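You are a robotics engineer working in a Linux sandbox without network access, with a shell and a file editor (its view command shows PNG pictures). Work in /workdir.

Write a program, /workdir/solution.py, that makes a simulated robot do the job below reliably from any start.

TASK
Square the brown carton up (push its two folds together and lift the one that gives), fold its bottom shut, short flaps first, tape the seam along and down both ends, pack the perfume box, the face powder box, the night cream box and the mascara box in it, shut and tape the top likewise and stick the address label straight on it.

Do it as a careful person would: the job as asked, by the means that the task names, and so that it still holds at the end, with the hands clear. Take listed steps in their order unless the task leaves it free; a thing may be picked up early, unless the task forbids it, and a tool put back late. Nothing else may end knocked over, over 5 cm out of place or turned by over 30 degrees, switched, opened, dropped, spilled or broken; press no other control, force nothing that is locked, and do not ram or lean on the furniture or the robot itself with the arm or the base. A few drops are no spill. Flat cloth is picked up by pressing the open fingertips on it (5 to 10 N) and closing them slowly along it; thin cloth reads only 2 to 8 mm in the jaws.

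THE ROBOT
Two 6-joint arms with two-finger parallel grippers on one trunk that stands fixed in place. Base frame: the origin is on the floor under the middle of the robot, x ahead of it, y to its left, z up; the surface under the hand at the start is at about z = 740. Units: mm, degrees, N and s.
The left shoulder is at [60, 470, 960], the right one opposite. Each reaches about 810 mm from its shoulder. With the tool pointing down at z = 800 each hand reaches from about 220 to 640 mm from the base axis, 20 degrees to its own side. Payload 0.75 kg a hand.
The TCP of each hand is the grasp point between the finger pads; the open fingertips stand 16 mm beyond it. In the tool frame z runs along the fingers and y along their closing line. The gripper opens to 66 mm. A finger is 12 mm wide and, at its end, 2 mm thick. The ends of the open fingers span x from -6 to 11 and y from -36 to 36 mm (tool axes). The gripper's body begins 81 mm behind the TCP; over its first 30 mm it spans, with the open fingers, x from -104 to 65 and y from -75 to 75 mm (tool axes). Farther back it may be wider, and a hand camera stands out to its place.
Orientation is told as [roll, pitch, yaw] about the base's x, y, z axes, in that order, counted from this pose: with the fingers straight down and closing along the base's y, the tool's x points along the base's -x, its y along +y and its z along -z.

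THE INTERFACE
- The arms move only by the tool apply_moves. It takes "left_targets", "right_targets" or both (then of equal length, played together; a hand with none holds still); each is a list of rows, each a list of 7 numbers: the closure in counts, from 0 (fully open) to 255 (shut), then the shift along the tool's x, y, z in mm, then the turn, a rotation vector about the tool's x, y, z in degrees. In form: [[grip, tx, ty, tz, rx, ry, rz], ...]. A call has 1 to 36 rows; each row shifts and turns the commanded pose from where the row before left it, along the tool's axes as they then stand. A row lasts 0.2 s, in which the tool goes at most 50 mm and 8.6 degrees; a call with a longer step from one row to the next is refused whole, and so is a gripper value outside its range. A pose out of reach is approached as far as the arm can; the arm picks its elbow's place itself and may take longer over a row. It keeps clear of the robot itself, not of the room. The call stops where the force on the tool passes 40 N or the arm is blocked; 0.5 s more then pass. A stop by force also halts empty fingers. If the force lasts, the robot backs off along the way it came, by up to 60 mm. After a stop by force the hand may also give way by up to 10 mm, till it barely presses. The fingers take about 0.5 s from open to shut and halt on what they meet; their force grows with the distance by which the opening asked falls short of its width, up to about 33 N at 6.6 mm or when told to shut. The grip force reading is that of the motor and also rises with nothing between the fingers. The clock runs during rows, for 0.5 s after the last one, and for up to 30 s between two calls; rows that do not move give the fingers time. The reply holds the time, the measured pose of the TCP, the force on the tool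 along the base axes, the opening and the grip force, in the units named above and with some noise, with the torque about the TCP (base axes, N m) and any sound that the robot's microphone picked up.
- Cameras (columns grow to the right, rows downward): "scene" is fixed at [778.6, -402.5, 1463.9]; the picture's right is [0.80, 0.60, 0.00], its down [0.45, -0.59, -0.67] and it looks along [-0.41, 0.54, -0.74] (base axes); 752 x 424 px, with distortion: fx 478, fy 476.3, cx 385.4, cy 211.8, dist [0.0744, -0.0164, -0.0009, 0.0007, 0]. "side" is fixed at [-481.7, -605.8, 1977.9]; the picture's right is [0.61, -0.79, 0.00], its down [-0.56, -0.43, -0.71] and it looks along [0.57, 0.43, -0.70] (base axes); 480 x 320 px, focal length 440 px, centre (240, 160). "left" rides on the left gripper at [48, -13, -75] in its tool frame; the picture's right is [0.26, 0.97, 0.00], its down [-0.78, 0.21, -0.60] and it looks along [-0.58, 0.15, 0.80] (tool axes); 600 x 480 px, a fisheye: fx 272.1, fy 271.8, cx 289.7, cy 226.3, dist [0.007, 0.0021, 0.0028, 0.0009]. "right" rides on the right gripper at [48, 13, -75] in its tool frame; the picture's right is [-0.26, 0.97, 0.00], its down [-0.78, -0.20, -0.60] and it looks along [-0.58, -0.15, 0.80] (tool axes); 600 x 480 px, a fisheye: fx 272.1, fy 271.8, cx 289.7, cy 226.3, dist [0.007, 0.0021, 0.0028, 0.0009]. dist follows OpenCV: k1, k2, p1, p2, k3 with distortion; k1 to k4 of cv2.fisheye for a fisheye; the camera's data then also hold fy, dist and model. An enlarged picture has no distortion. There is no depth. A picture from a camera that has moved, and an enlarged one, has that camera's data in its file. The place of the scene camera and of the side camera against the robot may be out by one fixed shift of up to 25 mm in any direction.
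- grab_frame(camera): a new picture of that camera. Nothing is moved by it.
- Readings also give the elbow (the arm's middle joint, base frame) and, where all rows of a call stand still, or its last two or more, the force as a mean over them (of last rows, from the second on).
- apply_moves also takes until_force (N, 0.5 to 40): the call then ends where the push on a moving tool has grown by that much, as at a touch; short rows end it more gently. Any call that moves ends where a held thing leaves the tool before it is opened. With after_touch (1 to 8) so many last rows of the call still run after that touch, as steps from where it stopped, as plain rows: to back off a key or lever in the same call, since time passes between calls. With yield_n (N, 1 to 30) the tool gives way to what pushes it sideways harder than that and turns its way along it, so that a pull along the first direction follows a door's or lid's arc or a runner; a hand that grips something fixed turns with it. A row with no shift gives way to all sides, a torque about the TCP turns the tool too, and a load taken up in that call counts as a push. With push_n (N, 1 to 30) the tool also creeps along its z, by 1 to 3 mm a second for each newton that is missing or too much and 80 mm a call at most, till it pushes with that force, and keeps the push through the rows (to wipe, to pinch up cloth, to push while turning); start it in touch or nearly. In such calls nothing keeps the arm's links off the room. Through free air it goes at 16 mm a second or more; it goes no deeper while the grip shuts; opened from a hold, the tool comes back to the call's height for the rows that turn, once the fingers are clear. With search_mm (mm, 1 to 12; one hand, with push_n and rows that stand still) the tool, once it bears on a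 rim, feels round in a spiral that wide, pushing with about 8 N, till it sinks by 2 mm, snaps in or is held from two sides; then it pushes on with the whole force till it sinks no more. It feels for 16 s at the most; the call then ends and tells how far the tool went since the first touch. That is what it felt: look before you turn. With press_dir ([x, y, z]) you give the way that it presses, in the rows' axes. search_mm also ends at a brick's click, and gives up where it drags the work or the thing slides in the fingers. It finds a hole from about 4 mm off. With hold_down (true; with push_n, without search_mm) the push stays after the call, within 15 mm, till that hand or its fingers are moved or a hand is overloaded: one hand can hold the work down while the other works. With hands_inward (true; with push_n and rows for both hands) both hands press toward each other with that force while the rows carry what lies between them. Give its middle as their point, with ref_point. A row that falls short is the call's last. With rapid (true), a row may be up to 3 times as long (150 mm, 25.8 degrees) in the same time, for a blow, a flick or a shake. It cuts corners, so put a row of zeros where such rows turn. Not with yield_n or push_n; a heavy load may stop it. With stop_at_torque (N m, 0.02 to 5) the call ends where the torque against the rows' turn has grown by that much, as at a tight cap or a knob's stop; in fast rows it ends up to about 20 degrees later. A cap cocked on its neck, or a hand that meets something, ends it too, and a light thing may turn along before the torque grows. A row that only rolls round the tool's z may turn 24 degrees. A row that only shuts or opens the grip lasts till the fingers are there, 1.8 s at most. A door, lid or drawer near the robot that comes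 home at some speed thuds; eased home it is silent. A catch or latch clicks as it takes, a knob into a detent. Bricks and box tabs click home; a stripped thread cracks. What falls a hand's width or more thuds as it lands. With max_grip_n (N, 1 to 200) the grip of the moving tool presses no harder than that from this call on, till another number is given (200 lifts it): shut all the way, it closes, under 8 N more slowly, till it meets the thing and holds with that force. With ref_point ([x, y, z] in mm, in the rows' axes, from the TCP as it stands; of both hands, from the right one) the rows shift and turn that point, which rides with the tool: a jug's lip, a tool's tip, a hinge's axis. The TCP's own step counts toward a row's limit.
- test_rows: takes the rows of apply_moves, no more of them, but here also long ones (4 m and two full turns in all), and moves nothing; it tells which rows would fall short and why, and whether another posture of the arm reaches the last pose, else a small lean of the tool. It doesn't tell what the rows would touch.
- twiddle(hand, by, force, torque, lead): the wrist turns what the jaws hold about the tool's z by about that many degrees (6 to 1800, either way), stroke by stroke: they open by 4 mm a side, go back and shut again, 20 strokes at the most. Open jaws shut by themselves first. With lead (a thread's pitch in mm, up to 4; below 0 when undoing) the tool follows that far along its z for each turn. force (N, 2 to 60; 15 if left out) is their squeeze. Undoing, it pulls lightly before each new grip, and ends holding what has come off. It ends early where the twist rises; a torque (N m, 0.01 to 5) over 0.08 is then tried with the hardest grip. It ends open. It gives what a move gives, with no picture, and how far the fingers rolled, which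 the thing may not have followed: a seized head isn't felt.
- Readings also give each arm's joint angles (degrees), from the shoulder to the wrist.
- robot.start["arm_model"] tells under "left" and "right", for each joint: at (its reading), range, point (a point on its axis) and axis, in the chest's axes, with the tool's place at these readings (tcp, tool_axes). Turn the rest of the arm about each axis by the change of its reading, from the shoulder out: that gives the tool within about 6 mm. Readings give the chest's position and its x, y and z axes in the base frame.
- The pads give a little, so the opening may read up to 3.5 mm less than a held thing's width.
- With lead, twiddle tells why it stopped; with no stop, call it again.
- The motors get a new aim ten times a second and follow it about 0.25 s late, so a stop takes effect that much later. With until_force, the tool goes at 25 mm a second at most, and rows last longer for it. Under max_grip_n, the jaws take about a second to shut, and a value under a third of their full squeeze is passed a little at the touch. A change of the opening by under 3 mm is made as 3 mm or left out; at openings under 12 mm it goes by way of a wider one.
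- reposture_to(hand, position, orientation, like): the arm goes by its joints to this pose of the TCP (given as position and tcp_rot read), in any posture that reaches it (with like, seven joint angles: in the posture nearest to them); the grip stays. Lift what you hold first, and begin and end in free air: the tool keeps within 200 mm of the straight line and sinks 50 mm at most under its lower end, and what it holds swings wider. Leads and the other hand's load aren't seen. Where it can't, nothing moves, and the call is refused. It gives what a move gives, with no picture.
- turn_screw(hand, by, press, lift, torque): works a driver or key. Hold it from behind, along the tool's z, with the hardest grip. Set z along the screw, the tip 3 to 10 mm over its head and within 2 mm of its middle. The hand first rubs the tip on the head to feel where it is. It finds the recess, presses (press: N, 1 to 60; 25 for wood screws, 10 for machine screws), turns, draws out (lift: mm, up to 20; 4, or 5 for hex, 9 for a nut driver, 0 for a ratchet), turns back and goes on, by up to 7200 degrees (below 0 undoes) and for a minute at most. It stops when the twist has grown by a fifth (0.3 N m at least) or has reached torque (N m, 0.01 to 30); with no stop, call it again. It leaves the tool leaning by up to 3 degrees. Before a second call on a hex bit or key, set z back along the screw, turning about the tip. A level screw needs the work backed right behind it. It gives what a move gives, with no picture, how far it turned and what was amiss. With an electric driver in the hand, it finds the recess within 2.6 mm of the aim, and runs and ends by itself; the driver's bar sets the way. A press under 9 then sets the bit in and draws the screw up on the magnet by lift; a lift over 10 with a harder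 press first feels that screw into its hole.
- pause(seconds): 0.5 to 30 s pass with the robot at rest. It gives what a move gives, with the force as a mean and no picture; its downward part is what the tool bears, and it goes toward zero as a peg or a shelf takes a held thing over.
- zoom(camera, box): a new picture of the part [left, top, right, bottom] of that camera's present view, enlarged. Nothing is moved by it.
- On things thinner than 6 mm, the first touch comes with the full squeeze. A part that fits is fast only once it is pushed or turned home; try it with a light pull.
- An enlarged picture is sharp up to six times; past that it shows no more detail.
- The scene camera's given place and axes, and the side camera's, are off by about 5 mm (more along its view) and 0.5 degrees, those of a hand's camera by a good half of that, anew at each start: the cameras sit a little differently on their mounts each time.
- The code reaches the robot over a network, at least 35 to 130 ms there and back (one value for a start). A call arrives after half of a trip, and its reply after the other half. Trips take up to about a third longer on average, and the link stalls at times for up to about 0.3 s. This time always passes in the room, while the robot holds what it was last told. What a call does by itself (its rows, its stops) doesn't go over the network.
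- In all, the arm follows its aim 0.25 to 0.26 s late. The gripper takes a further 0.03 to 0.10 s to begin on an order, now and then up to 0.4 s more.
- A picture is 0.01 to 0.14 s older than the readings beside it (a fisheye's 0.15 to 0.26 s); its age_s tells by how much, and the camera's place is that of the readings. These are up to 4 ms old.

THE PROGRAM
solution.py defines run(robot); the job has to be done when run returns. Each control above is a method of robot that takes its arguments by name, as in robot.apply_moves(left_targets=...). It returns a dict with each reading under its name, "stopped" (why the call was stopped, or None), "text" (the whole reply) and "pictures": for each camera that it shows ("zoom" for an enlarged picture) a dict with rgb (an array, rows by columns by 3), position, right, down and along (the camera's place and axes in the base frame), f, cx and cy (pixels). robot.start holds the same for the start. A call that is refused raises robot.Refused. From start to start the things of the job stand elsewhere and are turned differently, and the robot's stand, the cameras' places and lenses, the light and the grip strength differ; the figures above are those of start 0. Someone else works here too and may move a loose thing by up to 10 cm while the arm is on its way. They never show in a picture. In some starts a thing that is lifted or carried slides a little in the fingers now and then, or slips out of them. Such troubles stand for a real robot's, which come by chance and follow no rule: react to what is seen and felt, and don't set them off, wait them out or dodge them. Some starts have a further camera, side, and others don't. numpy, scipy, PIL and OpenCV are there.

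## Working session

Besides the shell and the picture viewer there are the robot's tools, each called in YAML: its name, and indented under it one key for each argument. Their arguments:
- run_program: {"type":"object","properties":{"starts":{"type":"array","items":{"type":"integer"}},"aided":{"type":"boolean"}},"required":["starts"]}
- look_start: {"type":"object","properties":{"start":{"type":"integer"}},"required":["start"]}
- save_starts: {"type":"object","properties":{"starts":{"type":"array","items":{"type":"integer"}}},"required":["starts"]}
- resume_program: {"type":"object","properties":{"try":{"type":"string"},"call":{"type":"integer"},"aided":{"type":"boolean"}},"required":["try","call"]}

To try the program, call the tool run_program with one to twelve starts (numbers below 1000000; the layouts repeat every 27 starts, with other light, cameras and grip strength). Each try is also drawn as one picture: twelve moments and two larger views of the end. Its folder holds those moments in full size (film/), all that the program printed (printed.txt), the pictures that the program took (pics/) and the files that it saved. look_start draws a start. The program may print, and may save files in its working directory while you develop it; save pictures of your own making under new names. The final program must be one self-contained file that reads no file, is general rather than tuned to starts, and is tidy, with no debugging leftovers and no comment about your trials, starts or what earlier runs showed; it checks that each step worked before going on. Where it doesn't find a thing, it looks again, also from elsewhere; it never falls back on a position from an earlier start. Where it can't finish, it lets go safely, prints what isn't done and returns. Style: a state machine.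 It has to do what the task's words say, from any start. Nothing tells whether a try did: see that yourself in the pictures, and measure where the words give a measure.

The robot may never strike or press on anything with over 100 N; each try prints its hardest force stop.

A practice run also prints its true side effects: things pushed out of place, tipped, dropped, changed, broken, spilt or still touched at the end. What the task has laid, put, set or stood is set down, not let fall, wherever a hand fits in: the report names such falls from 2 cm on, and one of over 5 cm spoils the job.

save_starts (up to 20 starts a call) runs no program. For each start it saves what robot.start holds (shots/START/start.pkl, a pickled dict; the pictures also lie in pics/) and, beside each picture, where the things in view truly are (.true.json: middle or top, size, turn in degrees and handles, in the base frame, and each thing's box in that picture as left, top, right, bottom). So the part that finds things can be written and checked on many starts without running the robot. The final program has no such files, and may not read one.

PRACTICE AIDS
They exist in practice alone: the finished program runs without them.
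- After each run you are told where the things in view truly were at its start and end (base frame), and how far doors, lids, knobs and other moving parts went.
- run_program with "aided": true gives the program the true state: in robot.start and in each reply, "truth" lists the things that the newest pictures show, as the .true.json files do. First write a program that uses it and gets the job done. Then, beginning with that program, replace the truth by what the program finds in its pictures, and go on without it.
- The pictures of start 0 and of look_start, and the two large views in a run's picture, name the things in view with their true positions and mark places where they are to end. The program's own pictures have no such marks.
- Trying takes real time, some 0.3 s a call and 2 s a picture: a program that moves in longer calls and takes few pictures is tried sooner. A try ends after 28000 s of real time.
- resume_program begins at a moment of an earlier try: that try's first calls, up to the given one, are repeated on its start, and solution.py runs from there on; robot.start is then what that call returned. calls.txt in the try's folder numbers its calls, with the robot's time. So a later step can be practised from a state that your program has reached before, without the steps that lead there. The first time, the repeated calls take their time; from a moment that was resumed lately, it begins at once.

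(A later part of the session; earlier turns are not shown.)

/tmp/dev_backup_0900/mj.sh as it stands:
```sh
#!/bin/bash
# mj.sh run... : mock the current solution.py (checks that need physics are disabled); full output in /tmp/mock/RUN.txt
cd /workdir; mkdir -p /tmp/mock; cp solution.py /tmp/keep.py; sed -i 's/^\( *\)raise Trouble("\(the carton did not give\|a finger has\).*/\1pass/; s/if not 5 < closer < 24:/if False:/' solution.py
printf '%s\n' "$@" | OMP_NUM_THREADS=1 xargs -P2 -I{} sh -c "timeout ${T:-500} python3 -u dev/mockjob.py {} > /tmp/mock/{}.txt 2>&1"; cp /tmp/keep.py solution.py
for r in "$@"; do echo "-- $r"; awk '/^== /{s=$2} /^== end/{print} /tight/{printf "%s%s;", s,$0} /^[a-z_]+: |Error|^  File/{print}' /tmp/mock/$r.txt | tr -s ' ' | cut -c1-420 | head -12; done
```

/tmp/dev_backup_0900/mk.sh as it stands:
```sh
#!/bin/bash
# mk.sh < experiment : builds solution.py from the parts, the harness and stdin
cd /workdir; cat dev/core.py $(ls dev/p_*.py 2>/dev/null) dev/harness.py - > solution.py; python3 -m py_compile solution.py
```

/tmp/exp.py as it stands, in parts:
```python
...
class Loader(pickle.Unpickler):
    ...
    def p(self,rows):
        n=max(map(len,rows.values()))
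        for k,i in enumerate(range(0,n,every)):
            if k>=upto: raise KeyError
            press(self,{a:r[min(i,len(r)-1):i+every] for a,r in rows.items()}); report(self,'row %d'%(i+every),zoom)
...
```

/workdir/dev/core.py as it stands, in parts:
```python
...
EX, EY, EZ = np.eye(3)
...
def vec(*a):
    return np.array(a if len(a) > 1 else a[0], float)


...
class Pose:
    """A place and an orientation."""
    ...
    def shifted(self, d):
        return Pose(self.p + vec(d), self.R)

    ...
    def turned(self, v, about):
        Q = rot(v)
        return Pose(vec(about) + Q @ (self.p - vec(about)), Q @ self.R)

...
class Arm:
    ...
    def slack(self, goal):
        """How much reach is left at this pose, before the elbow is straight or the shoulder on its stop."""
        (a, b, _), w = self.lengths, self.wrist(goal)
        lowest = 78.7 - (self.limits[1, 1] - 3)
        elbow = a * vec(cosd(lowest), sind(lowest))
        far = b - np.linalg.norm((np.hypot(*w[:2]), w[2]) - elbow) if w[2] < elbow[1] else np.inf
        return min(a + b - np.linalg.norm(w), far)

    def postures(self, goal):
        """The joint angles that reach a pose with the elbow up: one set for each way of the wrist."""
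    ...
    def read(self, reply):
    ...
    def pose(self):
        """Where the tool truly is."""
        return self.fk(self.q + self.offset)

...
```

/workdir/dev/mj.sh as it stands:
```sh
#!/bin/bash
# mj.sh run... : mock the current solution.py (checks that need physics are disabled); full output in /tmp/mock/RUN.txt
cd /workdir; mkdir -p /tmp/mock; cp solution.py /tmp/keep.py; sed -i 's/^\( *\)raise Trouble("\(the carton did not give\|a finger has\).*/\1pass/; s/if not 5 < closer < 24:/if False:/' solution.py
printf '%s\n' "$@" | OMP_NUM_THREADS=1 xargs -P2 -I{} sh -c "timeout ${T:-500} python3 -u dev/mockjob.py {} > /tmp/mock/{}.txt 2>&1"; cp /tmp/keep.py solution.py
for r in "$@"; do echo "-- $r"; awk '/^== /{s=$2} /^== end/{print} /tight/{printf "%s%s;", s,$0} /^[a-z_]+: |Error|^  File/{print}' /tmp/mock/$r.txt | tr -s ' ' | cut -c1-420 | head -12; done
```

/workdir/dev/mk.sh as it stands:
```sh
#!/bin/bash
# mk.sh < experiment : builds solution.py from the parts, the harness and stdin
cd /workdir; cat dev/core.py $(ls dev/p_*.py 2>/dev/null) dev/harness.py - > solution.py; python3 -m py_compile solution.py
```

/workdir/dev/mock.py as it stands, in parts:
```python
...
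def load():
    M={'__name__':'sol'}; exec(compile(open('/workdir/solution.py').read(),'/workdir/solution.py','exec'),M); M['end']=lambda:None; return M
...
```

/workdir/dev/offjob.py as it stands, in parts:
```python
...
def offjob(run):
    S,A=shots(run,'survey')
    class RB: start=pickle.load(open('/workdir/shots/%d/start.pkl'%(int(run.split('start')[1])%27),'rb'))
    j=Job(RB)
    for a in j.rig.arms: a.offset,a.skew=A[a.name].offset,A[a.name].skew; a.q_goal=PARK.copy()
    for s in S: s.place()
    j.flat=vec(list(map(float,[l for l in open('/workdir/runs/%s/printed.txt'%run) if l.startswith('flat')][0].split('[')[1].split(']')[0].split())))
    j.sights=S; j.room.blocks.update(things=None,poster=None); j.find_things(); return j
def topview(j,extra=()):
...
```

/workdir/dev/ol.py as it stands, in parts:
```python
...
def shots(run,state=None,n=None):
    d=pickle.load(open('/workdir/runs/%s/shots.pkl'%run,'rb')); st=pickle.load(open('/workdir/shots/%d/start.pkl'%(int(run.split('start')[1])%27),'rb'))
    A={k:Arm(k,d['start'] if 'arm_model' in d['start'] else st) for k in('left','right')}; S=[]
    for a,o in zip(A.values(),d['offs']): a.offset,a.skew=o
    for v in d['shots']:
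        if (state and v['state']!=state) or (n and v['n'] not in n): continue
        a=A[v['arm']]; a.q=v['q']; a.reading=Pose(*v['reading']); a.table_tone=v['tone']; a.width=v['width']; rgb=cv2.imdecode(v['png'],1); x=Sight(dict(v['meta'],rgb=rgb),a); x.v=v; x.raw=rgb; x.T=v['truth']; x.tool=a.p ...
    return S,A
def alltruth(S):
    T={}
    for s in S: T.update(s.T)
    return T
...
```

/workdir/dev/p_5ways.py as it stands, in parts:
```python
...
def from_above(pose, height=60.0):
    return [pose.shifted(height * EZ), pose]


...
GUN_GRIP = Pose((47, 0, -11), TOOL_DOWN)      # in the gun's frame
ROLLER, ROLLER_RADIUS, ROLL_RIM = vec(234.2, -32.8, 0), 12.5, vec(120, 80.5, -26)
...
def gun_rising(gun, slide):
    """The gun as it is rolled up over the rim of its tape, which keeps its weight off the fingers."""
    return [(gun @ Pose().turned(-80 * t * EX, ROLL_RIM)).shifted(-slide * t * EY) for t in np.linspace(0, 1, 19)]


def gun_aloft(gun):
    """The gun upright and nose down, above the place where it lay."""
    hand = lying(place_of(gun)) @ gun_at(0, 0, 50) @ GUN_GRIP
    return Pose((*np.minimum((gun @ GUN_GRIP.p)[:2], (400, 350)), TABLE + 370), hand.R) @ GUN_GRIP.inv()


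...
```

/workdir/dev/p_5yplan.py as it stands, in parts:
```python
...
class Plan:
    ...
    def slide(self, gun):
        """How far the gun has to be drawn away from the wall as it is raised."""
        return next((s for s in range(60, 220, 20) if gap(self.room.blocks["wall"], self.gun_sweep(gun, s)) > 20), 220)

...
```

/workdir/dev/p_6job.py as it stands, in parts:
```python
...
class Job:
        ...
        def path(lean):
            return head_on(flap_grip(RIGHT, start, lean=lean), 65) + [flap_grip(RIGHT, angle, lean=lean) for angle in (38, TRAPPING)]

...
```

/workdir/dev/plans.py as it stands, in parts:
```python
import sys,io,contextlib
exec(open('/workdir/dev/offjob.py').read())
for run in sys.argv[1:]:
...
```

```bash
cd /workdir; cat > /tmp/oj.py <<'E'
exec(open('/workdir/dev/offjob.py').read())
import io,contextlib
Plan=lambda *a:None
for r in sys.argv[1:]:
    b=io.StringIO()
    try:
        with contextlib.redirect_stdout(b): offjob(r)
    except Exception as e: print(r,'ERR',repr(e))
    print(r,' | '.join(l.split(' box ')[0][:4]+l.split(' box ')[1] for l in b.getvalue().split('\n') if ' box ' in l).replace('  ',' '))
E
export OMP_NUM_THREADS=1; echo 124_start102 124_start97 111_start79 121_start89 118_start59 106_start4 124_start103 121_start95 | tr ' ' '\n' | xargs -P2 -n1 python3 /tmp/oj.py
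```

```text
124_start97 perf[388.3 299.6 12.8] 0.88 | nigh[577.7 238.  68.7] 0.85 | face[ 382.3 -276.6  51.8] 0.9 | masc[ 562.7 -271.8  96.3] 0.79
124_start102 perf[389.6 390.8  6.8] 0.87 | nigh[611.6 304.5 13.7] 0.79 | face[ 531.6 -135.9  4.9] 0.66 | masc[ 483.6 -262.  71.9] 0.61
111_start79 perf[309.6 268.4 -0.1] 0.95 | nigh[415.1 293.7 24.4] 0.96 | face[549.9 -9.6 84.3] 0.95 | masc[ 358.7 -290.2  47.6] 0.93
121_start89 perf[297. 269.4 106.6] 0.95 | nigh[592.6 173.8 17.8] 0.97 | face[ 309.3 -226.7  2.3] 0.9 | masc[ 408.9 -179.8  68.7] 0.94
118_start59 perf[296.4 290.5 89.7] 0.82 | nigh[382.5 247.7 28.2] 0.77 | face[ 316.3 -305.4  74.1] 0.92 | masc[548.1  2. 164.3] 0.76
106_start4 perf[359.6 288.9 113.5] 0.92 | nigh[560.1 187.8 14.4] 0.94 | face[ 517.9 -293.8  22.2] 0.94 | masc[ 417.9 -221.4  80.1] 0.92
121_start95 perf[361.2 317.5 19.5] 0.96 | nigh[476.8 353.7 34.9] 0.97 | face[ 324. -140.7  36.4] 0.89 | masc[ 465.7 -136.2 164.8] 0.9
124_start103 perf[347.4 403.5  7.9] 0.94 | nigh[471.1 394.  51.6] 0.91 | face[ 445.8 -127.9  33.3] 0.74 | masc[339.6 -93.5 18. ] 0.72
```

```bash
cd /workdir; (echo "END='done'"; cat dev/std.txt) | dev/mk.sh; T=400 dev/mj.sh 124_start102 111_start79
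```

```text
-- 124_start102
take_gun: the left arm has no posture for its way
take_gun: the left arm has no posture for its way
take_gun: the left arm has no posture for its way
take_gun: the left arm has no posture for its way
take_gun: the left arm has no posture for its way
== end at done (call 296, 542 s) 7 to do
-- 111_start79
turn_box: face powder box [537.5 -4.2 55.5]
== end at done (call 960, 1516 s) 0 to do
```

```bash
cd /workdir; head -12 /tmp/mock/124_start102.txt | cut -c1-200; cat dev/p_5yplan.py; sed -n 85,196p dev/p_2room.py
```

```text
tape gun [529.  436.2  -0.8] 0.7
label [ 591.2 -136.8  169.8] 0.57
perfume box [389.6 390.8   6.8] 0.87
night cream box [611.6 304.5  13.7] 0.79
face powder box [ 531.6 -135.9    4.9] 0.66
mascara box [ 483.6 -262.    71.9] 0.61
   best [395. 105.  24.] [24. 19. 17. 22. 21.] deck
   best [480.  75.   0.] [ 69.  13. 115.  11.  15.] deck
   best [450. 105.   6.] [24. 25. 41.] feeder
   drag way [480.  75.  -0.] 11
== clear (call 0, 0 s)
   enter left 0 [16. 55. 39.  0. 86. 30.] [16. 61. 45.  0. 74. 30.] 42


# ---------------------------------------------------------------- sharing out the table

def station_work(left, right):
    """Each hand's poses at the station, in its frame, and the balls of the carton and the gun as they move there."""
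    poses, things = {left: [], right: []}, []
    for middle, wide in ((Pose(ON_FLAPS * EZ), 0), (Pose(ON_BOTTOM * EZ), WIDE)):
        guns = [middle @ gun_at(*key) for key in TAPING[::2] + TAPING[-4:]]
        poses[left] += [gun @ GUN_GRIP for gun in guns]
        poses[left] += [middle @ p for p in (creasing(FAR, 0), on_far_flap(SPRUNG, 25), on_far_flap(108), on_left_flap(wide, 25), on_left_flap(90))]
        poses[right] += [middle @ p for p in (on_near_flap(0, 25), on_near_flap(108), straddling(), beside_seam(),
                                              flap_grip(RIGHT, wide, lean=60), flap_grip(RIGHT, TRAPPING, lean=60))]
        things += carton_blocks(middle, up=(2 * wide, 0, 2 * wide, 0), down=(90 * bool(wide),) * 4)
        things += [block for gun in guns for block in gun_blocks(gun)]
    poses[left] += [tipping(0) @ tongs(left, 15), righting(1) @ righting_grip(SPREAD)]
    poses[right] += [tipping(0) @ tongs(right, 15), tipping(0) @ lifting_grip(), righting(1) @ spreading(0), righting(1) @ spreading(SPREAD)]
    return poses, balls_of(things)


def turning_work(left, right):
    """The same for turning the carton over."""
    shares = np.linspace(0.5, 1, 5)
    poses = {arm: [tipping(share) @ tongs(arm, 15) for share in shares] for arm in (left, right)}
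    poses[left].append(righting(0) @ righting_grip())
    return poses, balls_of([block for share in shares for block in carton_blocks(tipping(share), up=(90,) * 4)])


def squaring_work(left, right):
    """The same for squaring the carton and taking it up, in the frame of the flat carton."""
    poses = dict(zip((left, right), map(list, zip(*[squaring(key, folds=(178, -178)) for key in SQUARING]))))
    poses[left] += round_the_top()
    poses[right] += [lying_middle(Pose((x, 0, 0)), 90) @ lifting_grip() for x in (-45, 0)]
    rising = [block for shear in (*range(10, 50, 4), 135) for block in flat_carton(Pose(-8 * EY), shear)]
    return poses, balls_of(flat_carton(Pose()) + rising)


class Work:
    """What a piece of work sweeps, to be tried at several places."""

    def __init__(self, poses, balls):
        self.poses = poses
        self.balls = thinned(np.vstack([balls] + [swept(p, 30) for p in poses.values()]))

    def at(self, place):
        return placed(lying(place), self.balls)

    def slack(self, place):
        frame = lying(place)
        return min(arm.slack(frame @ pose) for arm, poses in self.poses.items() for pose in poses)


class Plan:
    """Where the carton is squared, where it is packed, how it gets there and where the boxes wait."""

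    def __init__(self, rig, room, edge, flat, gun):
        self.rig, self.room, self.edge = rig, room, edge
        packing, opening_up, turning = (Work(*work(*rig.arms)) for work in (station_work, squaring_work, turning_work))
        self.station = self.best(product(range(375, 490, 10), range(30, 200, 15), range(14, 33, 2)), (395, 90, 24),
                                 lambda x: self.station_margins(x, packing))
        self.square = self.best(product(range(400, 550, 10), range(-15, 155, 15), range(-20, 21, 5)), (490, 40, 0),
                                lambda x: self.square_margins(x, opening_up))
        self.turning = self.best(product(range(400, 520, 10), range(0, 150, 15), range(0, 31, 6)), self.station,
                                 lambda x: self.turning_margins(x, turning))
        self.open_carton = Group(carton_blocks(lying(self.station, TABLE + ON_BOTTOM), up=(WIDE, 0, WIDE, 0)))
        legs = self.drag_legs(flat)
        hands = [hand for arm in rig.arms for leg in legs for hand in dragging(arm, *leg, drag_offset(arm, *leg), 13)]
        self.busy = np.vstack([packing.at(self.station), opening_up.at(self.square), turning.at(self.turning),
                               self.gun_sweep(gun, self.slide(gun)), *map(self.drag_sweep, legs), swept(hands)])
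        self.busy = self.busy[self.busy[:, 2] - self.busy[:, 3] < TABLE + 70]

    @staticmethod
    def best(places, liked, margins):
        """The place whose least margin is greatest, and that lies near the one liked."""
        def cost(x):
            return 0.04 * np.linalg.norm((vec(x) - liked) * (1, 1, 3))

        best, worth = None, -np.inf
        for place in sorted(places, key=cost):
            least = 15.0
            for margin in margins(vec(place)):
                least = min(least, margin)
                if least - cost(place) <= worth:
                    break
            else:
                best, worth = vec(place), least - cost(place)
        print("   best", best, vec(list(margins(best))).round(), Room.worst)  # DEV
        return best

    def station_margins(self, place, packing):
        left = self.rig.left
        near, far = (lying(place, TABLE + z) @ gun_at(*key[:3]) @ GUN_GRIP for z, key in ((ON_BOTTOM, AGAINST_THE_END[0]), (ON_FLAPS, CUTTING[0])))
        yield place[0] - self.edge - 55
        yield 540 - np.hypot(*left.wrist(far)[:2]) - 0.2 * (105 - place[1])      # farther out the shoulder does not lift the gun
        yield max([3 * (172 - q[3] % 360 + min(left.offset[3], 0)) for q in left.postures(near) if q[4] > 0] + [-99])
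        yield packing.slack(place) - 5
        yield self.room.free(packing.at(place))

    def square_margins(self, place, work):
        yield place[0] - self.edge - 95
        yield work.slack(place) - 20
        yield 3 * drag_slack(self.rig.right, place, place)
        yield self.room.free(work.at(place))
        yield 15 if self.rig.right.entries(dense(lifting(self.rig.right, place, 85)[1])) else -30

    def turning_margins(self, place, work):
        yield place[0] - self.edge - 110
        yield work.slack(place) - 10
        yield self.room.free(work.at(place))

    def slide(self, gun):
        """How far the gun has to be drawn away from the wall as it is raised."""
        return next((s for s in range(60, 220, 20) if gap(self.room.blocks["wall"], self.gun_sweep(gun, s)) > 20), 220)

    @staticmethod
    def gun_sweep(gun, slide):
        poses = gun_rising(gun, slide)
        poses = poses[::3] + sample(poses[-1], [gun_aloft(gun)], 40, 15)
        return np.vstack([swept([p @ GUN_GRIP for p in poses], 66)] + [balls_of(gun_blocks(p)) for p in poses])

    @staticmethod
    def drag_sweep(stops):
        rim = shell(-116, 116, -172, 172, 10, 10, 15)
        rim = rim[(np.abs(rim[:, :2]) > (115, 171)).any(1)]
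        return np.vstack([placed(lying(x), rim) for a, b in zip(stops, stops[1:])
                          for x in stepped([a, b], int(np.abs((b - a) * (1, 1, 3)).max() / 12) + 1)])

    def drag_legs(self, flat):
        """The legs by which the flat carton gets to where it is squared; it takes both hands to turn it."""
        goal = vec(*self.square[:2], flat[2] + wrap(self.square[2] - flat[2]))

        def legs(way):
            stops = [flat] + [stop for a, b in zip(way, way[1:]) for stop in stepped([a, b], int(abs(b[2] - a[2]) / 60) + 1)]
            return list(zip(stops, stops[1:]))

        def worth(way):
            reach = [drag_slack(arm, a, b) for a, b in legs(way) if abs(b[2] - a[2]) > 1 for arm in self.rig.arms]
            return (min(self.room.free(self.drag_sweep(way), ("table", "carton")), 12) - 100 * (min(reach + [0]) < 0)
                    - 0.02 * np.linalg.norm(np.diff(way, axis=0)[:, :2], axis=1).sum() - 0.3 * len(way))

        places = product(np.arange(self.edge + 70, 560, 20), range(-80, 171, 25))
        best = max([[flat, goal]] + [[flat, vec(*p, flat[2]), vec(*p, goal[2]), goal] for p in places], key=worth)
        print("   drag way", best[1], round(worth(best)))  # DEV
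        return legs(best)

    def grip_room(self, arm, box):
        """By how much the arm's best grip on a box is within its reach and clear of other things."""
        hands = [box.foot @ box_grip(box, *way) for way in product(BOX_LEANS, box.turns)]
        return max(min(arm.slack(hand) - 14, self.room.free(swept([hand], 66), (box.name, "table", "carton")) + 2) for hand in hands)

    def pushes(self, arm, box):
        """The pushes after which the arm has more room to grip a box, the best first."""
        pushes = [nudging(arm, box, side, share * box.period, swing) for share in (0.4, -0.4, 0.25, -0.25, 0.1, -0.1)
                  for side in range(0, 4, box.period // 90) for swing in (0, 15, -15, 28, -28)]
        gains = vec([self.grip_room(arm, pushed) for _, pushed in pushes]) - self.grip_room(arm, box)
        Plan.tried = pushes; print("   room", self.grip_room(arm, box), "gains", np.sort(gains.round())[::-5])  # DEV
        return [pushes[i][0] for i in np.argsort(-gains, kind="stable") if gains[i] > 3]

    def hand_room(self, box, grip, *things):
        """How much room the left hand has for this grip on a box, with these things in place of the carton."""
        hand = box.foot @ grip
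        balls = swept(head_on(hand, 45), 66)
        bent = max([q[4] - 10 for q in self.rig.left.postures(hand) if abs(q[5]) < 160] + [-99])
        return min(bent, self.rig.left.slack(hand) - 15, self.room.free(balls, (box.name, "table", "carton")),
                   *[gap(thing, balls) - 8 for thing in things])

    def packing_room(self, box):
        return max(self.hand_room(box, packing_grip(box, turn), self.open_carton) for turn in box.turns)

    def waiting_room(self, box, *grips):
        """By how much a box keeps out of the work, and leaves room to pack it and for these other grips."""
        yield corners([box])[:, 0].min() - self.edge - 5
        yield self.rig.left.slack(box.foot @ box_grip(box, 0)) - 25
        yield gap(box, self.busy)
        yield self.room.free(balls_of([box]), (box.name, "table", "carton")) - 8
        yield self.packing_room(box)
        yield from (self.hand_room(box, grip) for grip in grips)

    def waiting_place(self, box, grip):
        places = [(x, y, bearing(self.rig.left, (x, y)) + turn)
                  for x, y, turn in product(range(250, 660, 15), range(120, 640, 15), (0, -40, 40, -80, 80))]
        return box.at(self.best(places, (330, 450, 0), lambda x: self.waiting_room(box.at(x), grip)))
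    def body(self, arm, q, width=None):
        """The arm, its hand and what it carries, as balls (x, y, z, radius)."""
        pose, joints, _ = arm.chain(q)
        width = (66 if arm.grip < 200 else arm.width) if width is None else width
        hand = np.vstack([PALM, fingers(width), self.carried[arm]])
        t = np.linspace(0, 1, 8)[:, None]
        links = np.vstack([joints[1] + (joints[2] - joints[1]) * t[4:], joints[2] + (joints[4] - joints[2]) * t])
        return np.vstack([placed(pose, hand), np.c_[links, np.full(len(links), 36.0)]])

    def gaps(self, arm, q, width=None, other=None, but=()):
        """The distance from the arm at these joint angles to each thing, and to the balls of the other arm."""
        balls = self.body(arm, q, width)
        gaps = {name: gap(block, balls) for name, block in self.blocks.items() if name not in but}
        if other is not None:
            gaps["other arm"] = (cdist(balls[:, :3], other[:, :3]) - balls[:, 3:] - other[:, 3]).min() - 8
        return gaps

    def free(self, balls, but=("table",)):
        """The least distance from these balls to a thing."""
        Room.worst = min((gap(block, balls), name) for name, block in self.blocks.items() if name not in but)[1]  # DEV
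        return min(gap(block, balls) for name, block in self.blocks.items() if name not in but)

    def partner(self, arm):
        other = self.rig.right if arm is self.rig.left else self.rig.left
        return self.body(other, other.q_goal)

    def clearance(self, arm, qs, width=None, other=None, but=()):
        return min(min(self.gaps(arm, q, width, other, but).values()) for q in qs)

    def route(self, arm, goal, width=None, margin=30.0):
        """Joint angles to pass on a free way to the goal."""
        other, start = self.partner(arm), arm.q_goal
        ends = [self.gaps(arm, q, width, other) for q in (start, goal)]
        steepest = max(abs(arm.fk(q).R[2, 2]) for q in (start, goal)) + 0.3

        def free(q):
            if arm.laden and (abs(q[4]) < STRETCHED + 1 or abs(arm.fk(q).R[2, 2]) > steepest):
                return False
            away = [np.abs(q - end).max() for end in (start, goal)]
            gaps = self.gaps(arm, q, width, other)
            wide_berth = min(gaps.values()) - 40 if len(self.carried[arm]) else gaps["other arm"]
            if abs(q[4]) < STRETCHED + 2 and wide_berth < 110 and away[0] > 15:      # a change of posture would be refused
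                return False
            return all(d >= min(margin, *(e[name] - 4 + 0.4 * a for e, a in zip(ends, away))) for name, d in gaps.items())

        def joined(a, b):
            n = int(np.abs((b - a) * (1, 1, 1, 0.5, 0.5, 0.3)).sum() / 2.5) + 2
            return all(free(a + t * (b - a)) for t in self.random.permutation(np.linspace(0, 1, n)))

        if len(self.carried[arm]):      # a straight line tilts the load least
            line = arm.follow(dense([arm.fk(start), arm.fk(goal)], 20), start)
            if line is not None and np.abs(line[-1] - goal).max() < 5 and np.abs(line[:, 4]).min() > STRETCHED and all(map(free, line)):
                return [*line[4:-2:4], goal]
        if joined(start, goal):
            return [goal]
        trees = [[start]], [[goal]]
        for attempt in range(3000):
            spread = vec(20, 25, 25, 30, 30, 30) * min(self.random.uniform(0.3, 1.6), 0.3 + attempt / 60)
            a, b = self.random.permutation([start, goal, PARK] if attempt > 100 else [start, goal])[:2]
            q = a + self.random.random() * (b - a) + spread * self.random.normal(size=6)
            q = np.clip(q, arm.limits[:, 0] + 8, arm.limits[:, 1] - 8)
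            tcp = arm.fk(q).p
            if not (150 < tcp[0] < 680 and tcp[2] < 1300 and abs(q[0]) < 85 and free(q)):
                continue
            links = []
            for tree in trees:
                near = sorted(tree, key=lambda way: np.abs(way[-1] - q).sum())[:3]
                links.append(next((way for way in near if joined(way[-1], q)), None))
            if links[0] and links[1]:
                print("   route", arm.name, attempt) if attempt > 150 else 0  # DEV
                return links[0][1:] + [q] + links[1][::-1]
            for tree, way in zip(trees, links):
                if way:
                    tree.append(way + [q])
        raise Trouble("no free way for the %s arm" % arm.name)

    def travel(self, arm, q, grip=None):
        """Take the arm to these joint angles without touching anything."""
        for tries_left in (2, 1, 0):
            try:
                for stop in self.route(arm, q, None if grip is None else 66):
                    self.rig.swing(arm, stop, grip)
                return
            except Stopped as why:
                print("travel", arm.name, why, arm.q, stop)  # DEV
                if not tries_left:
                    raise

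    def choose(self, arm, paths, width=None, but=(), enough=15.0):
        """Of several paths, the first that is clear enough, or the clearest: (its number, joint angles, clearance)."""
        best = None
        for rank, ways in enumerate(paths):
            for qs in arm.courses(ways):
                room = self.clearance(arm, qs, width, None, but)
                flip = (qs[0, 4] < 0) * (14 if len(self.carried[arm]) and arm.q_goal[4] > 0 else 2)
                score = min(room, enough) - 0.3 * rank - 0.004 * np.abs(qs[0] - arm.q_goal).sum() - flip
                if best is None or score > best[0]:
                    best = score, rank, qs, room
            if best and best[3] > enough - 0.3 * rank:
                break
        if best is None:
            raise Trouble("the %s arm has no posture for its way" % arm.name)
        return best[1:]

    def enter(self, arm, paths, grip, but=("carton", "table")):
        """Go to the beginning of the best of these paths; returns its number."""
        rank, qs, room = self.choose(arm, paths, None if grip is None else 66 * (1 - grip / 255), but)
        print("   enter", arm.name, rank, qs[0].round(), qs[-1].round(), round(room))  # DEV
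        if room < -self.leeway:
            raise Trouble("no room for the %s hand" % arm.name)
        self.travel(arm, qs[0], grip)
        return rank
```

```bash
cd /workdir; ls shots/21 shots/21/pics; python3 - <<'E'
import json,glob
for n in range(27):
    T={}
    for f in glob.glob('/workdir/shots/%d/**/*.true.json'%n,recursive=True):
        d=json.load(open(f))
        for t in (d if isinstance(d,list) else d.get('things',[])): T[t['name']]=t
    g=T.get('red tape gun'); l=T.get('address label')
    print(n,g and ([round(x) for x in g['centre'][:2]],g.get('handles') and [round(x) for x in g['handles'][0][:2]]),l and ([round(x) for x in l['centre'][:2]],l['yaw']))
E
```

```text
shots/21:
pics
start.pkl

shots/21/pics:
000_left.json
000_left.png
000_left.true.json
000_right.json
000_right.png
000_right.true.json
000_scene.json
000_scene.png
000_scene.true.json
000_side.json
000_side.png
000_side.true.json
0 None ([498, -158], -84.0)
1 None ([513, -240], -90.0)
2 None ([538, -244], -85.0)
3 ([491, 488], [399, 466]) ([416, -238], -77.0)
4 None ([500, -143], -95.0)
5 None ([456, -315], -64.0)
6 ([507, 484], [416, 457]) ([512, -186], -61.0)
7 None ([599, -219], -72.0)
8 None ([506, -186], -92.0)
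9 ([563, 508], [470, 489]) ([517, -129], -53.0)
10 None ([542, -229], -85.0)
11 None ([552, -228], -81.0)
12 ([424, 410], [330, 393]) ([513, -240], -90.0)
13 ([488, 508], [394, 489]) ([494, -138], -62.0)
14 None ([564, -217], -115.0)
15 None ([613, -240], -90.0)
16 None ([630, -282], -97.0)
17 ([524, 410], [430, 393]) ([613, -240], -90.0)
18 None ([594, -150], -98.0)
19 None ([594, -160], -76.0)
20 None ([592, -181], -87.0)
21 None ([587, -147], -101.0)
22 ([445, 544], [354, 520]) ([542, -140], -110.0)
23 None ([537, -133], -103.0)
24 None ([532, -281], -73.0)
25 None ([513, -240], -90.0)
26 None ([685, -270], -99.0)
```

```bash
cd /workdir; cat > /tmp/a.py <<'E'
exec(open('/workdir/dev/offjob.py').read())
S,A=shots('124_start102','survey'); T=alltruth(S)
for k in T:
    if not k.startswith('c '): print(k,vec(T[k]['centre']).round(),T[k].get('yaw'),T[k].get('handles'))
j=offjob('124_start102'); cv2.imwrite('v/a.png',topview(j))
print(j.plan.slide(j.gun),j.room.blocks['wall'].pose.p)
hands=[g@GUN_GRIP for g in gun_rising(j.gun,j.plan.slide(j.gun))+[gun_aloft(j.gun)]]
for h in from_above(hands[0],110)+hands[1::2]+hands[-1:]: print(h.p.round(),round(j.left.slack(h)),[q.round() for q in j.left.postures(h)])
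E
python3 /tmp/a.py; grep -n -A22 "^def gun_rising" dev/p_5ways.py; grep -n "GUN_GRIP =" -B3 -A3 dev/p_5ways.py; grep -h "^tape gun" runs/*/printed.txt | awk '{print $3,$4,$5}' | tr -d '[]' | awk '{printf "%d,%d,%d\n",$1/10,$2/10,$3/4}' | sort -u | tr '\n' ' '
```

```text
c [478. 153. 742.] -107.0 None
perfume box [391. 385. 757.] 95.0 None
face powder box [ 528. -144.  752.] -176.0 None
night cream box [612. 296. 758.] 13.0 None
mascara box [ 480. -269.  751.] 157.0 None
address label [ 587. -147.  815.] -101.0 None
purple sponge pack [ 405. -360.  785.] -90.0 None
red tape gun [623. 443. 769.] -1.0 [[530.0, 428.0, 769.0]]
hook rack sign [ 445. -575.  766.] -90.0 None
pink sponge pack [ 505. -360.  785.] -90.0 None
notched bar [ 380. -575.  749.] -90.0 None
orange sponge pack [ 605. -360.  785.] -90.0 None
hook rack base [ 565. -575.  751.] -90.0 None
label feeder [ 649. -158.  777.] -101.0 None
hook rack leaflet [ 824. -575.  873.] -90.0 None
saddle hook [ 456. -820.  771.] -90.0 None
hook holder [ 478. -820.  760.] -90.0 None
tape gun [529.  436.2  -0.8] 0.7
label [ 591.2 -136.8  169.8] 0.57
perfume box [389.6 390.8   6.8] 0.87
night cream box [611.6 304.5  13.7] 0.79
face powder box [ 531.6 -135.9    4.9] 0.66
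mascara box [ 483.6 -262.    71.9] 0.61
   best [395. 105.  24.] [24. 19. 17. 22. 21.] deck
   best [480.  75.   0.] [ 69.  13. 115.  11.  15.] deck
   best [450. 105.   6.] [24. 25. 41.] feeder
   drag way [480.  75.  -0.] 11
80 [ 500.  807. 1000.]
[576. 436. 868.] 78 [array([ 4., 38., 70.,  0., 72.,  3.])]
[576. 436. 758.] 73 [array([ 4., 48., 74.,  0., 58.,  3.])]
[576. 433. 764.] 75 [array([ 2., 47., 74.,  5., 59., -1.])]
[576. 428. 776.] 77 [array([-0., 46., 74., 15., 61., -9.]), array([  -0.,   46.,   74., -165.,  -61.,  171.])]
[576. 425. 787.] 76 [array([ -3.,  46.,  74.,  25.,  64., -16.]), array([  -3.,   46.,   74., -155.,  -64.,  164.])]
[576. 424. 797.] 72 [array([ -6.,  47.,  73.,  34.,  68., -22.]), array([  -6.,   47.,   73., -146.,  -68.,  158.])]
[576. 424. 806.] 66 [array([ -9.,  49.,  71.,  41.,  73., -27.]), array([  -9.,   49.,   71., -139.,  -73.,  153.])]
[577. 426. 814.] 58 [array([-12.,  52.,  69.,  49.,  78., -31.]), array([ -12.,   52.,   69., -131.,  -78.,  149.])]
[577. 428. 819.] 46 [array([-14.,  55.,  67.,  55.,  84., -34.]), array([ -14.,   55.,   67., -125.,  -84.,  146.])]
[577. 431. 823.] 32 [array([-16.,  59.,  64.,  62.,  90., -36.]), array([ -16.,   59.,   64., -118.,  -90.,  144.])]
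[577. 435. 825.] 15 [array([-17.,  63.,  61.,  68.,  96., -37.]), array([ -17.,   63.,   61., -112.,  -96.,  143.])]
[ 400.  350. 1110.] 223 [array([-13.,   5., 113.,  83., 102., 101.]), array([ -13.,    5.,  113.,  -97., -102.,  -79.])]
[ 400.  350. 1110.] 223 [array([-13.,   5., 113.,  83., 102., 101.]), array([ -13.,    5.,  113.,  -97., -102.,  -79.])]
229:def gun_rising(gun, slide):
230-    """The gun as it is rolled up over the rim of its tape, which keeps its weight off the fingers."""
231-    return [(gun @ Pose().turned(-80 * t * EX, ROLL_RIM)).shifted(-slide * t * EY) for t in np.linspace(0, 1, 19)]
232-
233-
234-def gun_aloft(gun):
235-    """The gun upright and nose down, above the place where it lay."""
236-    hand = lying(place_of(gun)) @ gun_at(0, 0, 50) @ GUN_GRIP
237-    return Pose((*np.minimum((gun @ GUN_GRIP.p)[:2], (400, 350)), TABLE + 370), hand.R) @ GUN_GRIP.inv()
238-
239-
240-LEG = 45.0      # of tape down each end
241-AGAINST_THE_END = [(-ENDS, LID - LEG, 80, newtons, 0) for newtons in (4, 7, 7)]
242-UP_THE_END = [(-ENDS, LID - 39, 80, 7, 2), (-ENDS, LID - 26, 80, 7, 2.5), (-ENDS, LID - 11, 80, 7, 3)]
243-ONTO_THE_LID = [(-ENDS, LID + 2, 80, 2, 3), (-ENDS + 2, LID + 20, 80, 0, 3), (-98, LID + 18, 80, 1, 1), (-94, TOP, 80, 2, -4),
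244-                (-82, TOP, 80, 2, -6)]
245-ALONG_THE_SEAM = [(s, TOP, tilt, 2, -6) for s, tilt in ((-60, 78), (-35, 74), (-10, 67), (15, 58), (40, 49), (60, 41), (78, 32), (95, 24))]
246-OVER_THE_EDGE = [(99, TOP, 22, 2, 0), (ENDS + 4, TOP, 20, 1, 0), (ENDS + 3, LID - 9, 20, 0, -1.5)]
247-CUTTING = [(ENDS, LID - LEG, 20, -2, 0), (ENDS + 2, LID - LEG + 3, 45, -2, 0), (ENDS + 8, LID - LEG + 6, 62, -2, 0),
248-           (ENDS + 40, LID - LEG + 14, 62, 0, 0)]
249-"""The roller's place along the seam and its height, the gun's tilt, and the roller's push along the seam and upward."""
250-TAPING = [(-ENDS - 14, LID + 40, 80), (-ENDS - 14, LID - LEG, 80)] + [
251-    key[:3] for key in AGAINST_THE_END + UP_THE_END + ONTO_THE_LID + ALONG_THE_SEAM + OVER_THE_EDGE + CUTTING]
206-    return touch((along, arm.side * (WIDTH / 2 + CARD + off), 33), -arm.side * EY)
207-
208-
209:GUN_GRIP = Pose((47, 0, -11), TOOL_DOWN)      # in the gun's frame
210-ROLLER, ROLLER_RADIUS, ROLL_RIM = vec(234.2, -32.8, 0), 12.5, vec(120, 80.5, -26)
211-GUN_LOAD = 0.33, GUN_GRIP.inv() @ vec(132, 12, 0)
212-ENDS = LENGTH / 2 + CARD + ROLLER_RADIUS      # the roller's middle as it runs on an end wall
33,39,0 35,44,-1 35,48,-1 35,48,0 36,42,1 36,51,0 39,38,0 39,48,0 40,46,0 40,49,0 41,44,0 41,45,1 42,39,0 42,40,0 42,44,-1 42,55,-4 43,38,0 43,44,2 46,49,1 47,52,-1 48,45,0 48,48,0 49,36,0 52,43,0 
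```

View /workdir/shots/21/pics/000_scene.png

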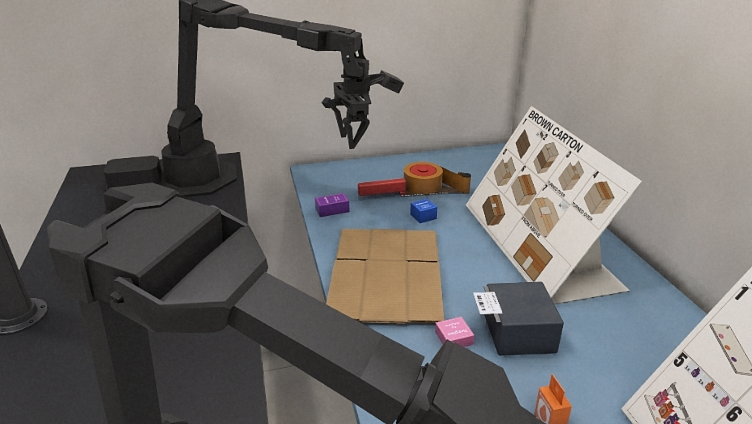

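```bash
cd /workdir; sed -n 125,425p dev/core.py
```

```text
        self.table_tone = vec(-0.26, 0.03, 5.05)
        self.load = NO_LOAD
        self.grip = 0
        self.friction = vec(0.1, 0.65, 0.39, 0.14, 0.17, 0.17)      # degrees by which a moving joint trails
        self.lag = np.zeros(6)      # the way each joint last moved
        self.trim = np.zeros(6)
        self.read(start)
        self.guess_aim()
        self.q_goal = self.q + self.offset

    def chain(self, q):
        R, t, points, axes = np.eye(3), np.zeros(3), np.empty((6, 3)), np.empty((6, 3))
        turn = self.axes * np.radians(q - self.at)[:, None]
        for i in range(6):
            points[i], axes[i] = R @ self.points[i] + t, R @ self.axes[i]
            R = R @ cv2.Rodrigues(turn[i])[0]
            t = points[i] - R @ self.points[i]
        return Pose(R @ self.home.p + t, R @ self.home.R), points, axes

    def fk(self, q):
        return self.chain(q)[0]

    def ik(self, goal, q, rounds=40):
        """Joint angles for a pose, from a first guess, and by how much they miss it."""
        q = vec(q)
        for _ in range(rounds):
            pose, points, axes = self.chain(q)
            e = np.concatenate([goal.p - pose.p, 200 * np.radians(rotvec(goal.R @ pose.R.T))])
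            if e @ e < 0.002:
                break
            J = np.vstack([np.cross(axes, pose.p - points).T, 200 * axes.T])
            d = np.degrees(J.T @ np.linalg.solve(J @ J.T + 30 * np.eye(6), e))
            q = np.clip(q + d * min(1, 20 / np.abs(d).max()), *self.limits.T)
        return q, np.linalg.norm(e)

    def wrist(self, goal):
        """From the shoulder to the wrist, for this pose of the tool."""
        return goal.back(self.lengths[2]).p - self.points[1]

    def slack(self, goal):
        """How much reach is left at this pose, before the elbow is straight or the shoulder on its stop."""
        (a, b, _), w = self.lengths, self.wrist(goal)
        lowest = 78.7 - (self.limits[1, 1] - 3)
        elbow = a * vec(cosd(lowest), sind(lowest))
        far = b - np.linalg.norm((np.hypot(*w[:2]), w[2]) - elbow) if w[2] < elbow[1] else np.inf
        return min(a + b - np.linalg.norm(w), far)

    def postures(self, goal):
        """The joint angles that reach a pose with the elbow up: one set for each way of the wrist."""
        (a, b, _), w = self.lengths, self.wrist(goal)
        d = np.linalg.norm(w)
        if not 80 < d < a + b - 1:
            return []
        rise = np.degrees(np.arcsin(w[2] / d))
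        upper = rise + np.degrees(np.arccos((a * a + d * d - b * b) / (2 * a * d)))
        fore = rise - np.degrees(np.arccos((b * b + d * d - a * a) / (2 * b * d)))
        heading = np.degrees(np.arctan2(w[1], w[0]))
        M = (rot(heading * EZ) @ rot(-fore * EY)).T @ goal.R @ rot(-90 * EY)
        roll, pitch, twist = np.degrees([np.arctan2(M[1, 0], -M[2, 0]), np.arccos(np.clip(M[0, 0], -1, 1)),
                                         np.arctan2(M[0, 1], M[0, 2])])
        out = []
        for sign, half in ((1, 0), (-1, 180)):
            q = vec(-self.side * heading, 78.7 - upper, 11.3 + upper - fore,
                    wrap(half - self.side * roll), sign * pitch, wrap(half - self.side * twist))
            if np.all(q > self.limits[:, 0]) and np.all(q < self.limits[:, 1]):
                out.append(q)
        return out

    def follow(self, poses, q):
        """The joint angles along a path, beginning near q; None if the arm cannot follow it."""
        out = []
        for pose in poses:
            q_new, miss = self.ik(pose, q, 12)
            if miss > 1 or (out and np.abs(q_new - q).max() > 25):
                return None
            q = q_new
            out.append(q)
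        return np.array(out)

    def entries(self, poses):
        """The ways in which the arm can follow a path, the one with the least swing first."""
        ways = [self.follow(poses, q) for q in self.postures(poses[0]) if not self.laden or q[4] * self.q_goal[4] > 0]
        ways = [w for w in ways if w is not None and np.abs(w[:, 4]).min() > STRETCHED + 2
                and np.all(np.abs(vec(w, w - self.offset) - self.limits.mean(1)) < np.ptp(self.limits, axis=1) / 2 - 3)]
        return sorted(ways, key=lambda w: np.abs(w[0] - self.q_goal).sum() + np.abs(np.diff(w, axis=0)).sum())

    def courses(self, ways):
        """The same for straight legs through these poses, if they leave some reach to spare."""
        return self.entries(dense(ways)) if all(self.slack(pose) > 8 for pose in ways) else []

    @property
    def laden(self):
        """Whether the load is so heavy that the wrist has to keep its way of bending, and the hand its tilt."""
        return self.load[0] > 0

    def read(self, reply):
        n = self.name
        turn = Rotation.from_euler("xyz", reply[n + "_tcp_rot"], degrees=True).as_matrix()
        self.reading = Pose(reply[n + "_position"], turn @ TOOL_DOWN)
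        self.q = self.ik(self.reading, vec(reply[n + "_joint angles"])[self.JOINTS], 3)[0]
        self.width = reply[n + "_width"]
        self.force = vec(reply.get(n + "_mean force", reply[n + "_contact_force"]))
        self.moment = vec(reply[n + "_moment"])

    @property
    def pose(self):
        """Where the tool truly is."""
        return self.fk(self.q + self.offset)

    def sag(self, q, push=None):
        """How far the joints give under the arm's weight, its load and a push of the tool."""
        pose, P, axes = self.chain(q)
        weights = [(0.4 * P[1] + 0.6 * P[2], 0.48, 2), (0.4 * P[2] + 0.6 * P[3], 0.2, 3),
                   (0.4 * P[3] + 0.6 * P[4], 0.25, 4), (P[5], 0.07, 5), (pose.back(110).p, 0.42, 6),
                   (pose @ self.load[1], self.load[0], 6)]
        forces = [(at, -9.81 * kg * EZ, n) for at, kg, n in weights]
        if push is not None:
            forces.append((pose @ push[1], -vec(push[0]), 6))
        torque = np.zeros(6)
        for at, f, n in forces:
            torque[:n] += np.sum(axes[:n] * np.cross(at - P[:n], f), 1) / 1000
        return self.GIVE * torque

    def solve(self, track):
        """The joint angles for a track of poses or joint angles, from where the arm is."""
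        q, out = self.q_goal, []
        for goal in track:
            q, miss = self.ik(goal, q) if isinstance(goal, Pose) else (goal, 0)
            if miss > 6:
                raise Trouble("the %s arm does not reach %s" % (self.name, goal.p.round()))
            out.append(q)
        return out

    def rows(self, angles, grips, pushes):
        """Rows that take the true arm through these joint angles; notes the new aim."""
        q, rows = self.q_goal, []
        for q_new, grip, push in zip(angles, grips, pushes):
            self.lag = np.clip(self.lag + (q_new - q) / 0.12, -1, 1)
            q = q_new
            self.q_aim = q - self.offset - self.sag(q, push) + self.friction * self.lag + self.trim
            aim = self.fk(self.q_aim)
            step = self.aim.inv() @ aim
            shift, turn = step.p, rotvec(step.R)
            scale = min(1, 49.5 / max(np.linalg.norm(shift), 1e-6), 8.5 / max(np.linalg.norm(turn), 1e-6))
            self.aim = self.aim @ Pose(shift * scale, rot(turn * scale))
            self.grip = self.grip if grip is None else grip
            rows.append([int(self.grip)] + (np.r_[shift, turn] * scale).tolist())
        self.q_goal = q
        return rows

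    def learn(self):
        """After a move through free air, put what is left of the miss down to trim and friction."""
        miss = self.q_goal - self.offset - self.q
        if np.abs(miss).max() < 2.5:
            print("   learn", self.name, (miss * 100).round(), self.lag, (self.trim * 100).round(), (self.friction * 100).round()) if LOUD else 0  # DEV
            moved = np.abs(self.lag) == 1
            self.trim = np.clip(self.trim + 0.5 * miss * moved, -1.5, 1.5)
            self.friction = np.clip(self.friction + 0.25 * miss * moved * self.lag, 0, 1.5)
            self.lag = np.where(np.abs(miss) > 0.05, np.sign(miss), self.lag)

    def guess_aim(self):
        """Work out the aim from the force that the motors report."""
        pose, P, axes = self.chain(self.q)
        torque = np.sum(axes * (np.cross(pose.p - P, self.force) / 1000 + self.moment), 1)
        self.q_aim = self.q - self.sag(self.q) - self.GIVE * torque
        self.aim = self.fk(self.q_aim)
        self.q_goal, self.lag = self.q + self.offset, np.zeros(6)

    @property
    def goal(self):
        """Where the tool was last sent."""
        return self.fk(self.q_goal)


def sample(start, ways, step, turn=6.0):
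    """Poses along straight legs through the ways, at most so far apart."""
    out = []
    for way in ways:
        mm, deg = start.gap(way)
        n = max(1, int(np.ceil(max(mm / step, deg / turn))))
        out += [start.toward(way, (i + 1) / n) for i in range(n)]
        start = way
    return out


def dense(ways, step=25.0):
    return [ways[0]] + sample(ways[0], ways[1:], step, 8.0)


class Rig:
    """Both arms, moved in true coordinates."""

    def __init__(self, robot):
        self.robot = robot
        self.left, self.right = Arm("left", robot.start), Arm("right", robot.start)
        self.arms = (self.left, self.right)
        self.heard = Counter()

    def note(self, reply):
        for line in reply["text"].splitlines():
            if line.startswith("heard"):
                self.heard.update(re.findall("[a-z]+", line))
        for arm in self.arms:
            arm.read(reply)
        return reply

    def send(self, **arguments):
        stopped = self.note(self.robot.apply_moves(**arguments))["stopped"]
        if stopped:
            self.regain(stopped, *self.arms)

    def play(self, tracks, grips=None, pushes=None, free=False, **options):
        """Play lists of poses, one pose a row, on one or both arms."""
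        n = max(len(t) for t in tracks.values())

        def padded(items):
            items = items if isinstance(items, list) else [items]
            return items + items[-1:] * (n - len(items))

        angles = {arm: arm.solve(padded(track)) for arm, track in tracks.items()}
        rows = {arm: arm.rows(qs, padded((grips or {}).get(arm)), padded((pushes or {}).get(arm)))
                for arm, qs in angles.items()}
        for i in range(0, n, 36):
            targets = {arm.name + "_targets": r[i:i + 36] for arm, r in rows.items()}
            self.send(**targets, **options)
        if free:
            for arm in tracks:
                arm.learn()

    def regain(self, why, *arms):
        """After a stop, find out what these arms now aim at."""
        self.note(self.robot.pause(seconds=0.8))
        for arm in arms:
            arm.guess_aim()
        raise Trouble(why) if "left the tool" in why else Stopped(why)

    def move(self, arm, *ways, step=30.0, turn=6.0, grip=None, push=None, **options):
        self.play({arm: sample(arm.goal, ways, step, turn)}, {arm: grip}, {arm: push}, **options)

    def move_all(self, ways, step=30.0, turn=6.0, **options):
        self.play({arm: sample(arm.goal, way, step, turn) for arm, way in ways.items()}, **options)

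    def settle(self, goals, within=1.0):
        """Go to these poses in free air and take out what the joints' friction leaves."""
        for _ in range(4):
            self.move_all({arm: [goal] for arm, goal in goals.items()}, 15.0, free=True)
            if all(arm.pose.gap(goal)[0] < within for arm, goal in goals.items()):
                break
        for arm in goals:
            self.confirm(arm, 12)

    def swing(self, arm, q, grip=None):
        """Go to these joint angles, all joints turning evenly."""
        line = np.linspace(arm.q_goal, q, 41)
        stretched = np.flatnonzero(np.abs(line[:, 4]) < STRETCHED)
        if len(stretched):
            first, last = line[np.clip(stretched[[0, -1]] + (-1, 1), 0, 40)]
            self.glide(arm, first, grip)
            for stop in np.linspace(first, last, int(np.abs(last - first).max() / 60) + 2)[1:]:
                self.reposture(arm, stop)
        self.glide(arm, q, grip)

    def glide(self, arm, q, grip):
        n = int(np.abs(q - arm.q_goal).sum() / 3) + 2
        track, last = [], arm.q_goal
        for t in np.linspace(0, 1, n)[1:]:
            here = arm.q_goal + t * (q - arm.q_goal)
            mm, deg = arm.fk(last).gap(arm.fk(here))
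            if mm > 25 or deg > 4.5 or np.abs(here - last).max() > 5 or t == 1:
                track.append(here)
                last = here
        self.play({arm: track}, {arm: grip}, free=True)
        self.confirm(arm)

    def reposture(self, arm, q):
        """Take the wrist through its stretched position, where rows would stall."""
        arm.rows([q], [None], [None])
        arm.aim = arm.fk(arm.q_aim)
        turn = Rotation.from_matrix(arm.aim.R @ TOOL_DOWN).as_euler("xyz", degrees=True)
        try:
            self.note(self.robot.reposture_to(hand=arm.name, position=arm.aim.p.tolist(), orientation=turn.tolist(),
                                              like=np.insert(arm.q_aim, 2, 0).tolist()))
        except self.robot.Refused as why:
            self.regain(str(why), arm)
        self.confirm(arm)

    def confirm(self, arm, within=20.0):
        mm, deg = arm.pose.gap(arm.goal)
        if mm > within or deg > 12 or np.abs(arm.q + arm.offset - arm.q_goal).max() > 20:
            self.regain("the %s arm is not where it was sent" % arm.name, arm)

    def set_grip(self, grips, force=200):
        """Open or shut the fingers, pressing no harder than the force."""
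        for arm, grip in grips.items():
            arm.grip = grip
        rows = {arm.name + "_targets": [[int(grip), 0, 0, 0, 0, 0, 0]] for arm, grip in grips.items()}
        self.send(**rows, max_grip_n=force)


def opening(width):
    """The grip value for an opening in mm."""
```

View /workdir/shots/26/pics/000_scene.png

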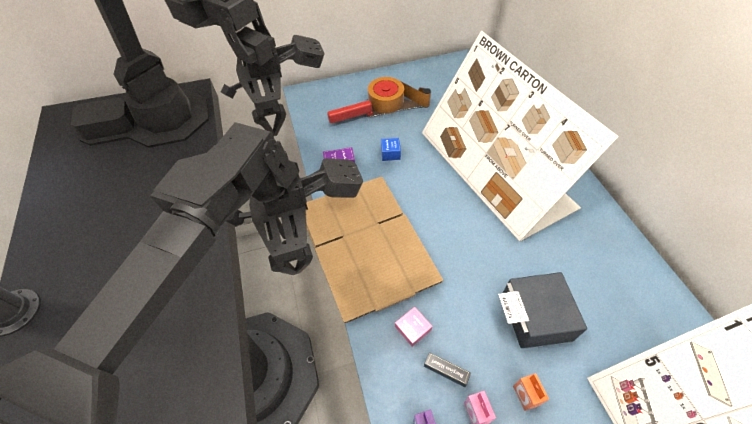

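```bash
cd /workdir; python3 - <<'E'
import sys; sys.path.insert(0,'/workdir/dev'); from ed import F
f=F('p_5ways.py')
f.rep('''    return [(gun @ Pose().turned(-80 * t * EX, ROLL_RIM)).shifted(-slide * t * EY) for t in np.linspace(0, 1, 19)]''',
'''    drawn = vec(max(gun.p[0] - 465, 0), slide, 0)      # to where the arm can lift it
    return [(gun @ Pose().turned(-80 * t * EX, ROLL_RIM)).shifted(-t * drawn) for t in np.linspace(0, 1, 19)]''')
E
(echo "END='done'"; cat dev/std.txt) | dev/mk.sh; for d in runs/*; do n=${d##*start}; m=$((n%27)); if [ $m = 24 -o $m = 26 ]; then ls -la $d/shots.pkl; fi; done 2>&1;  T=400 dev/mj.sh 124_start102 124_start117
```

```text
ls: cannot access 'runs/071_start26/shots.pkl': No such file or directory
ls: cannot access 'runs/072_start26/shots.pkl': No such file or directory
-- 124_start102
== end at done (call 952, 1508 s) 0 to do
-- 124_start117
== end at done (call 951, 1488 s) 0 to do
```

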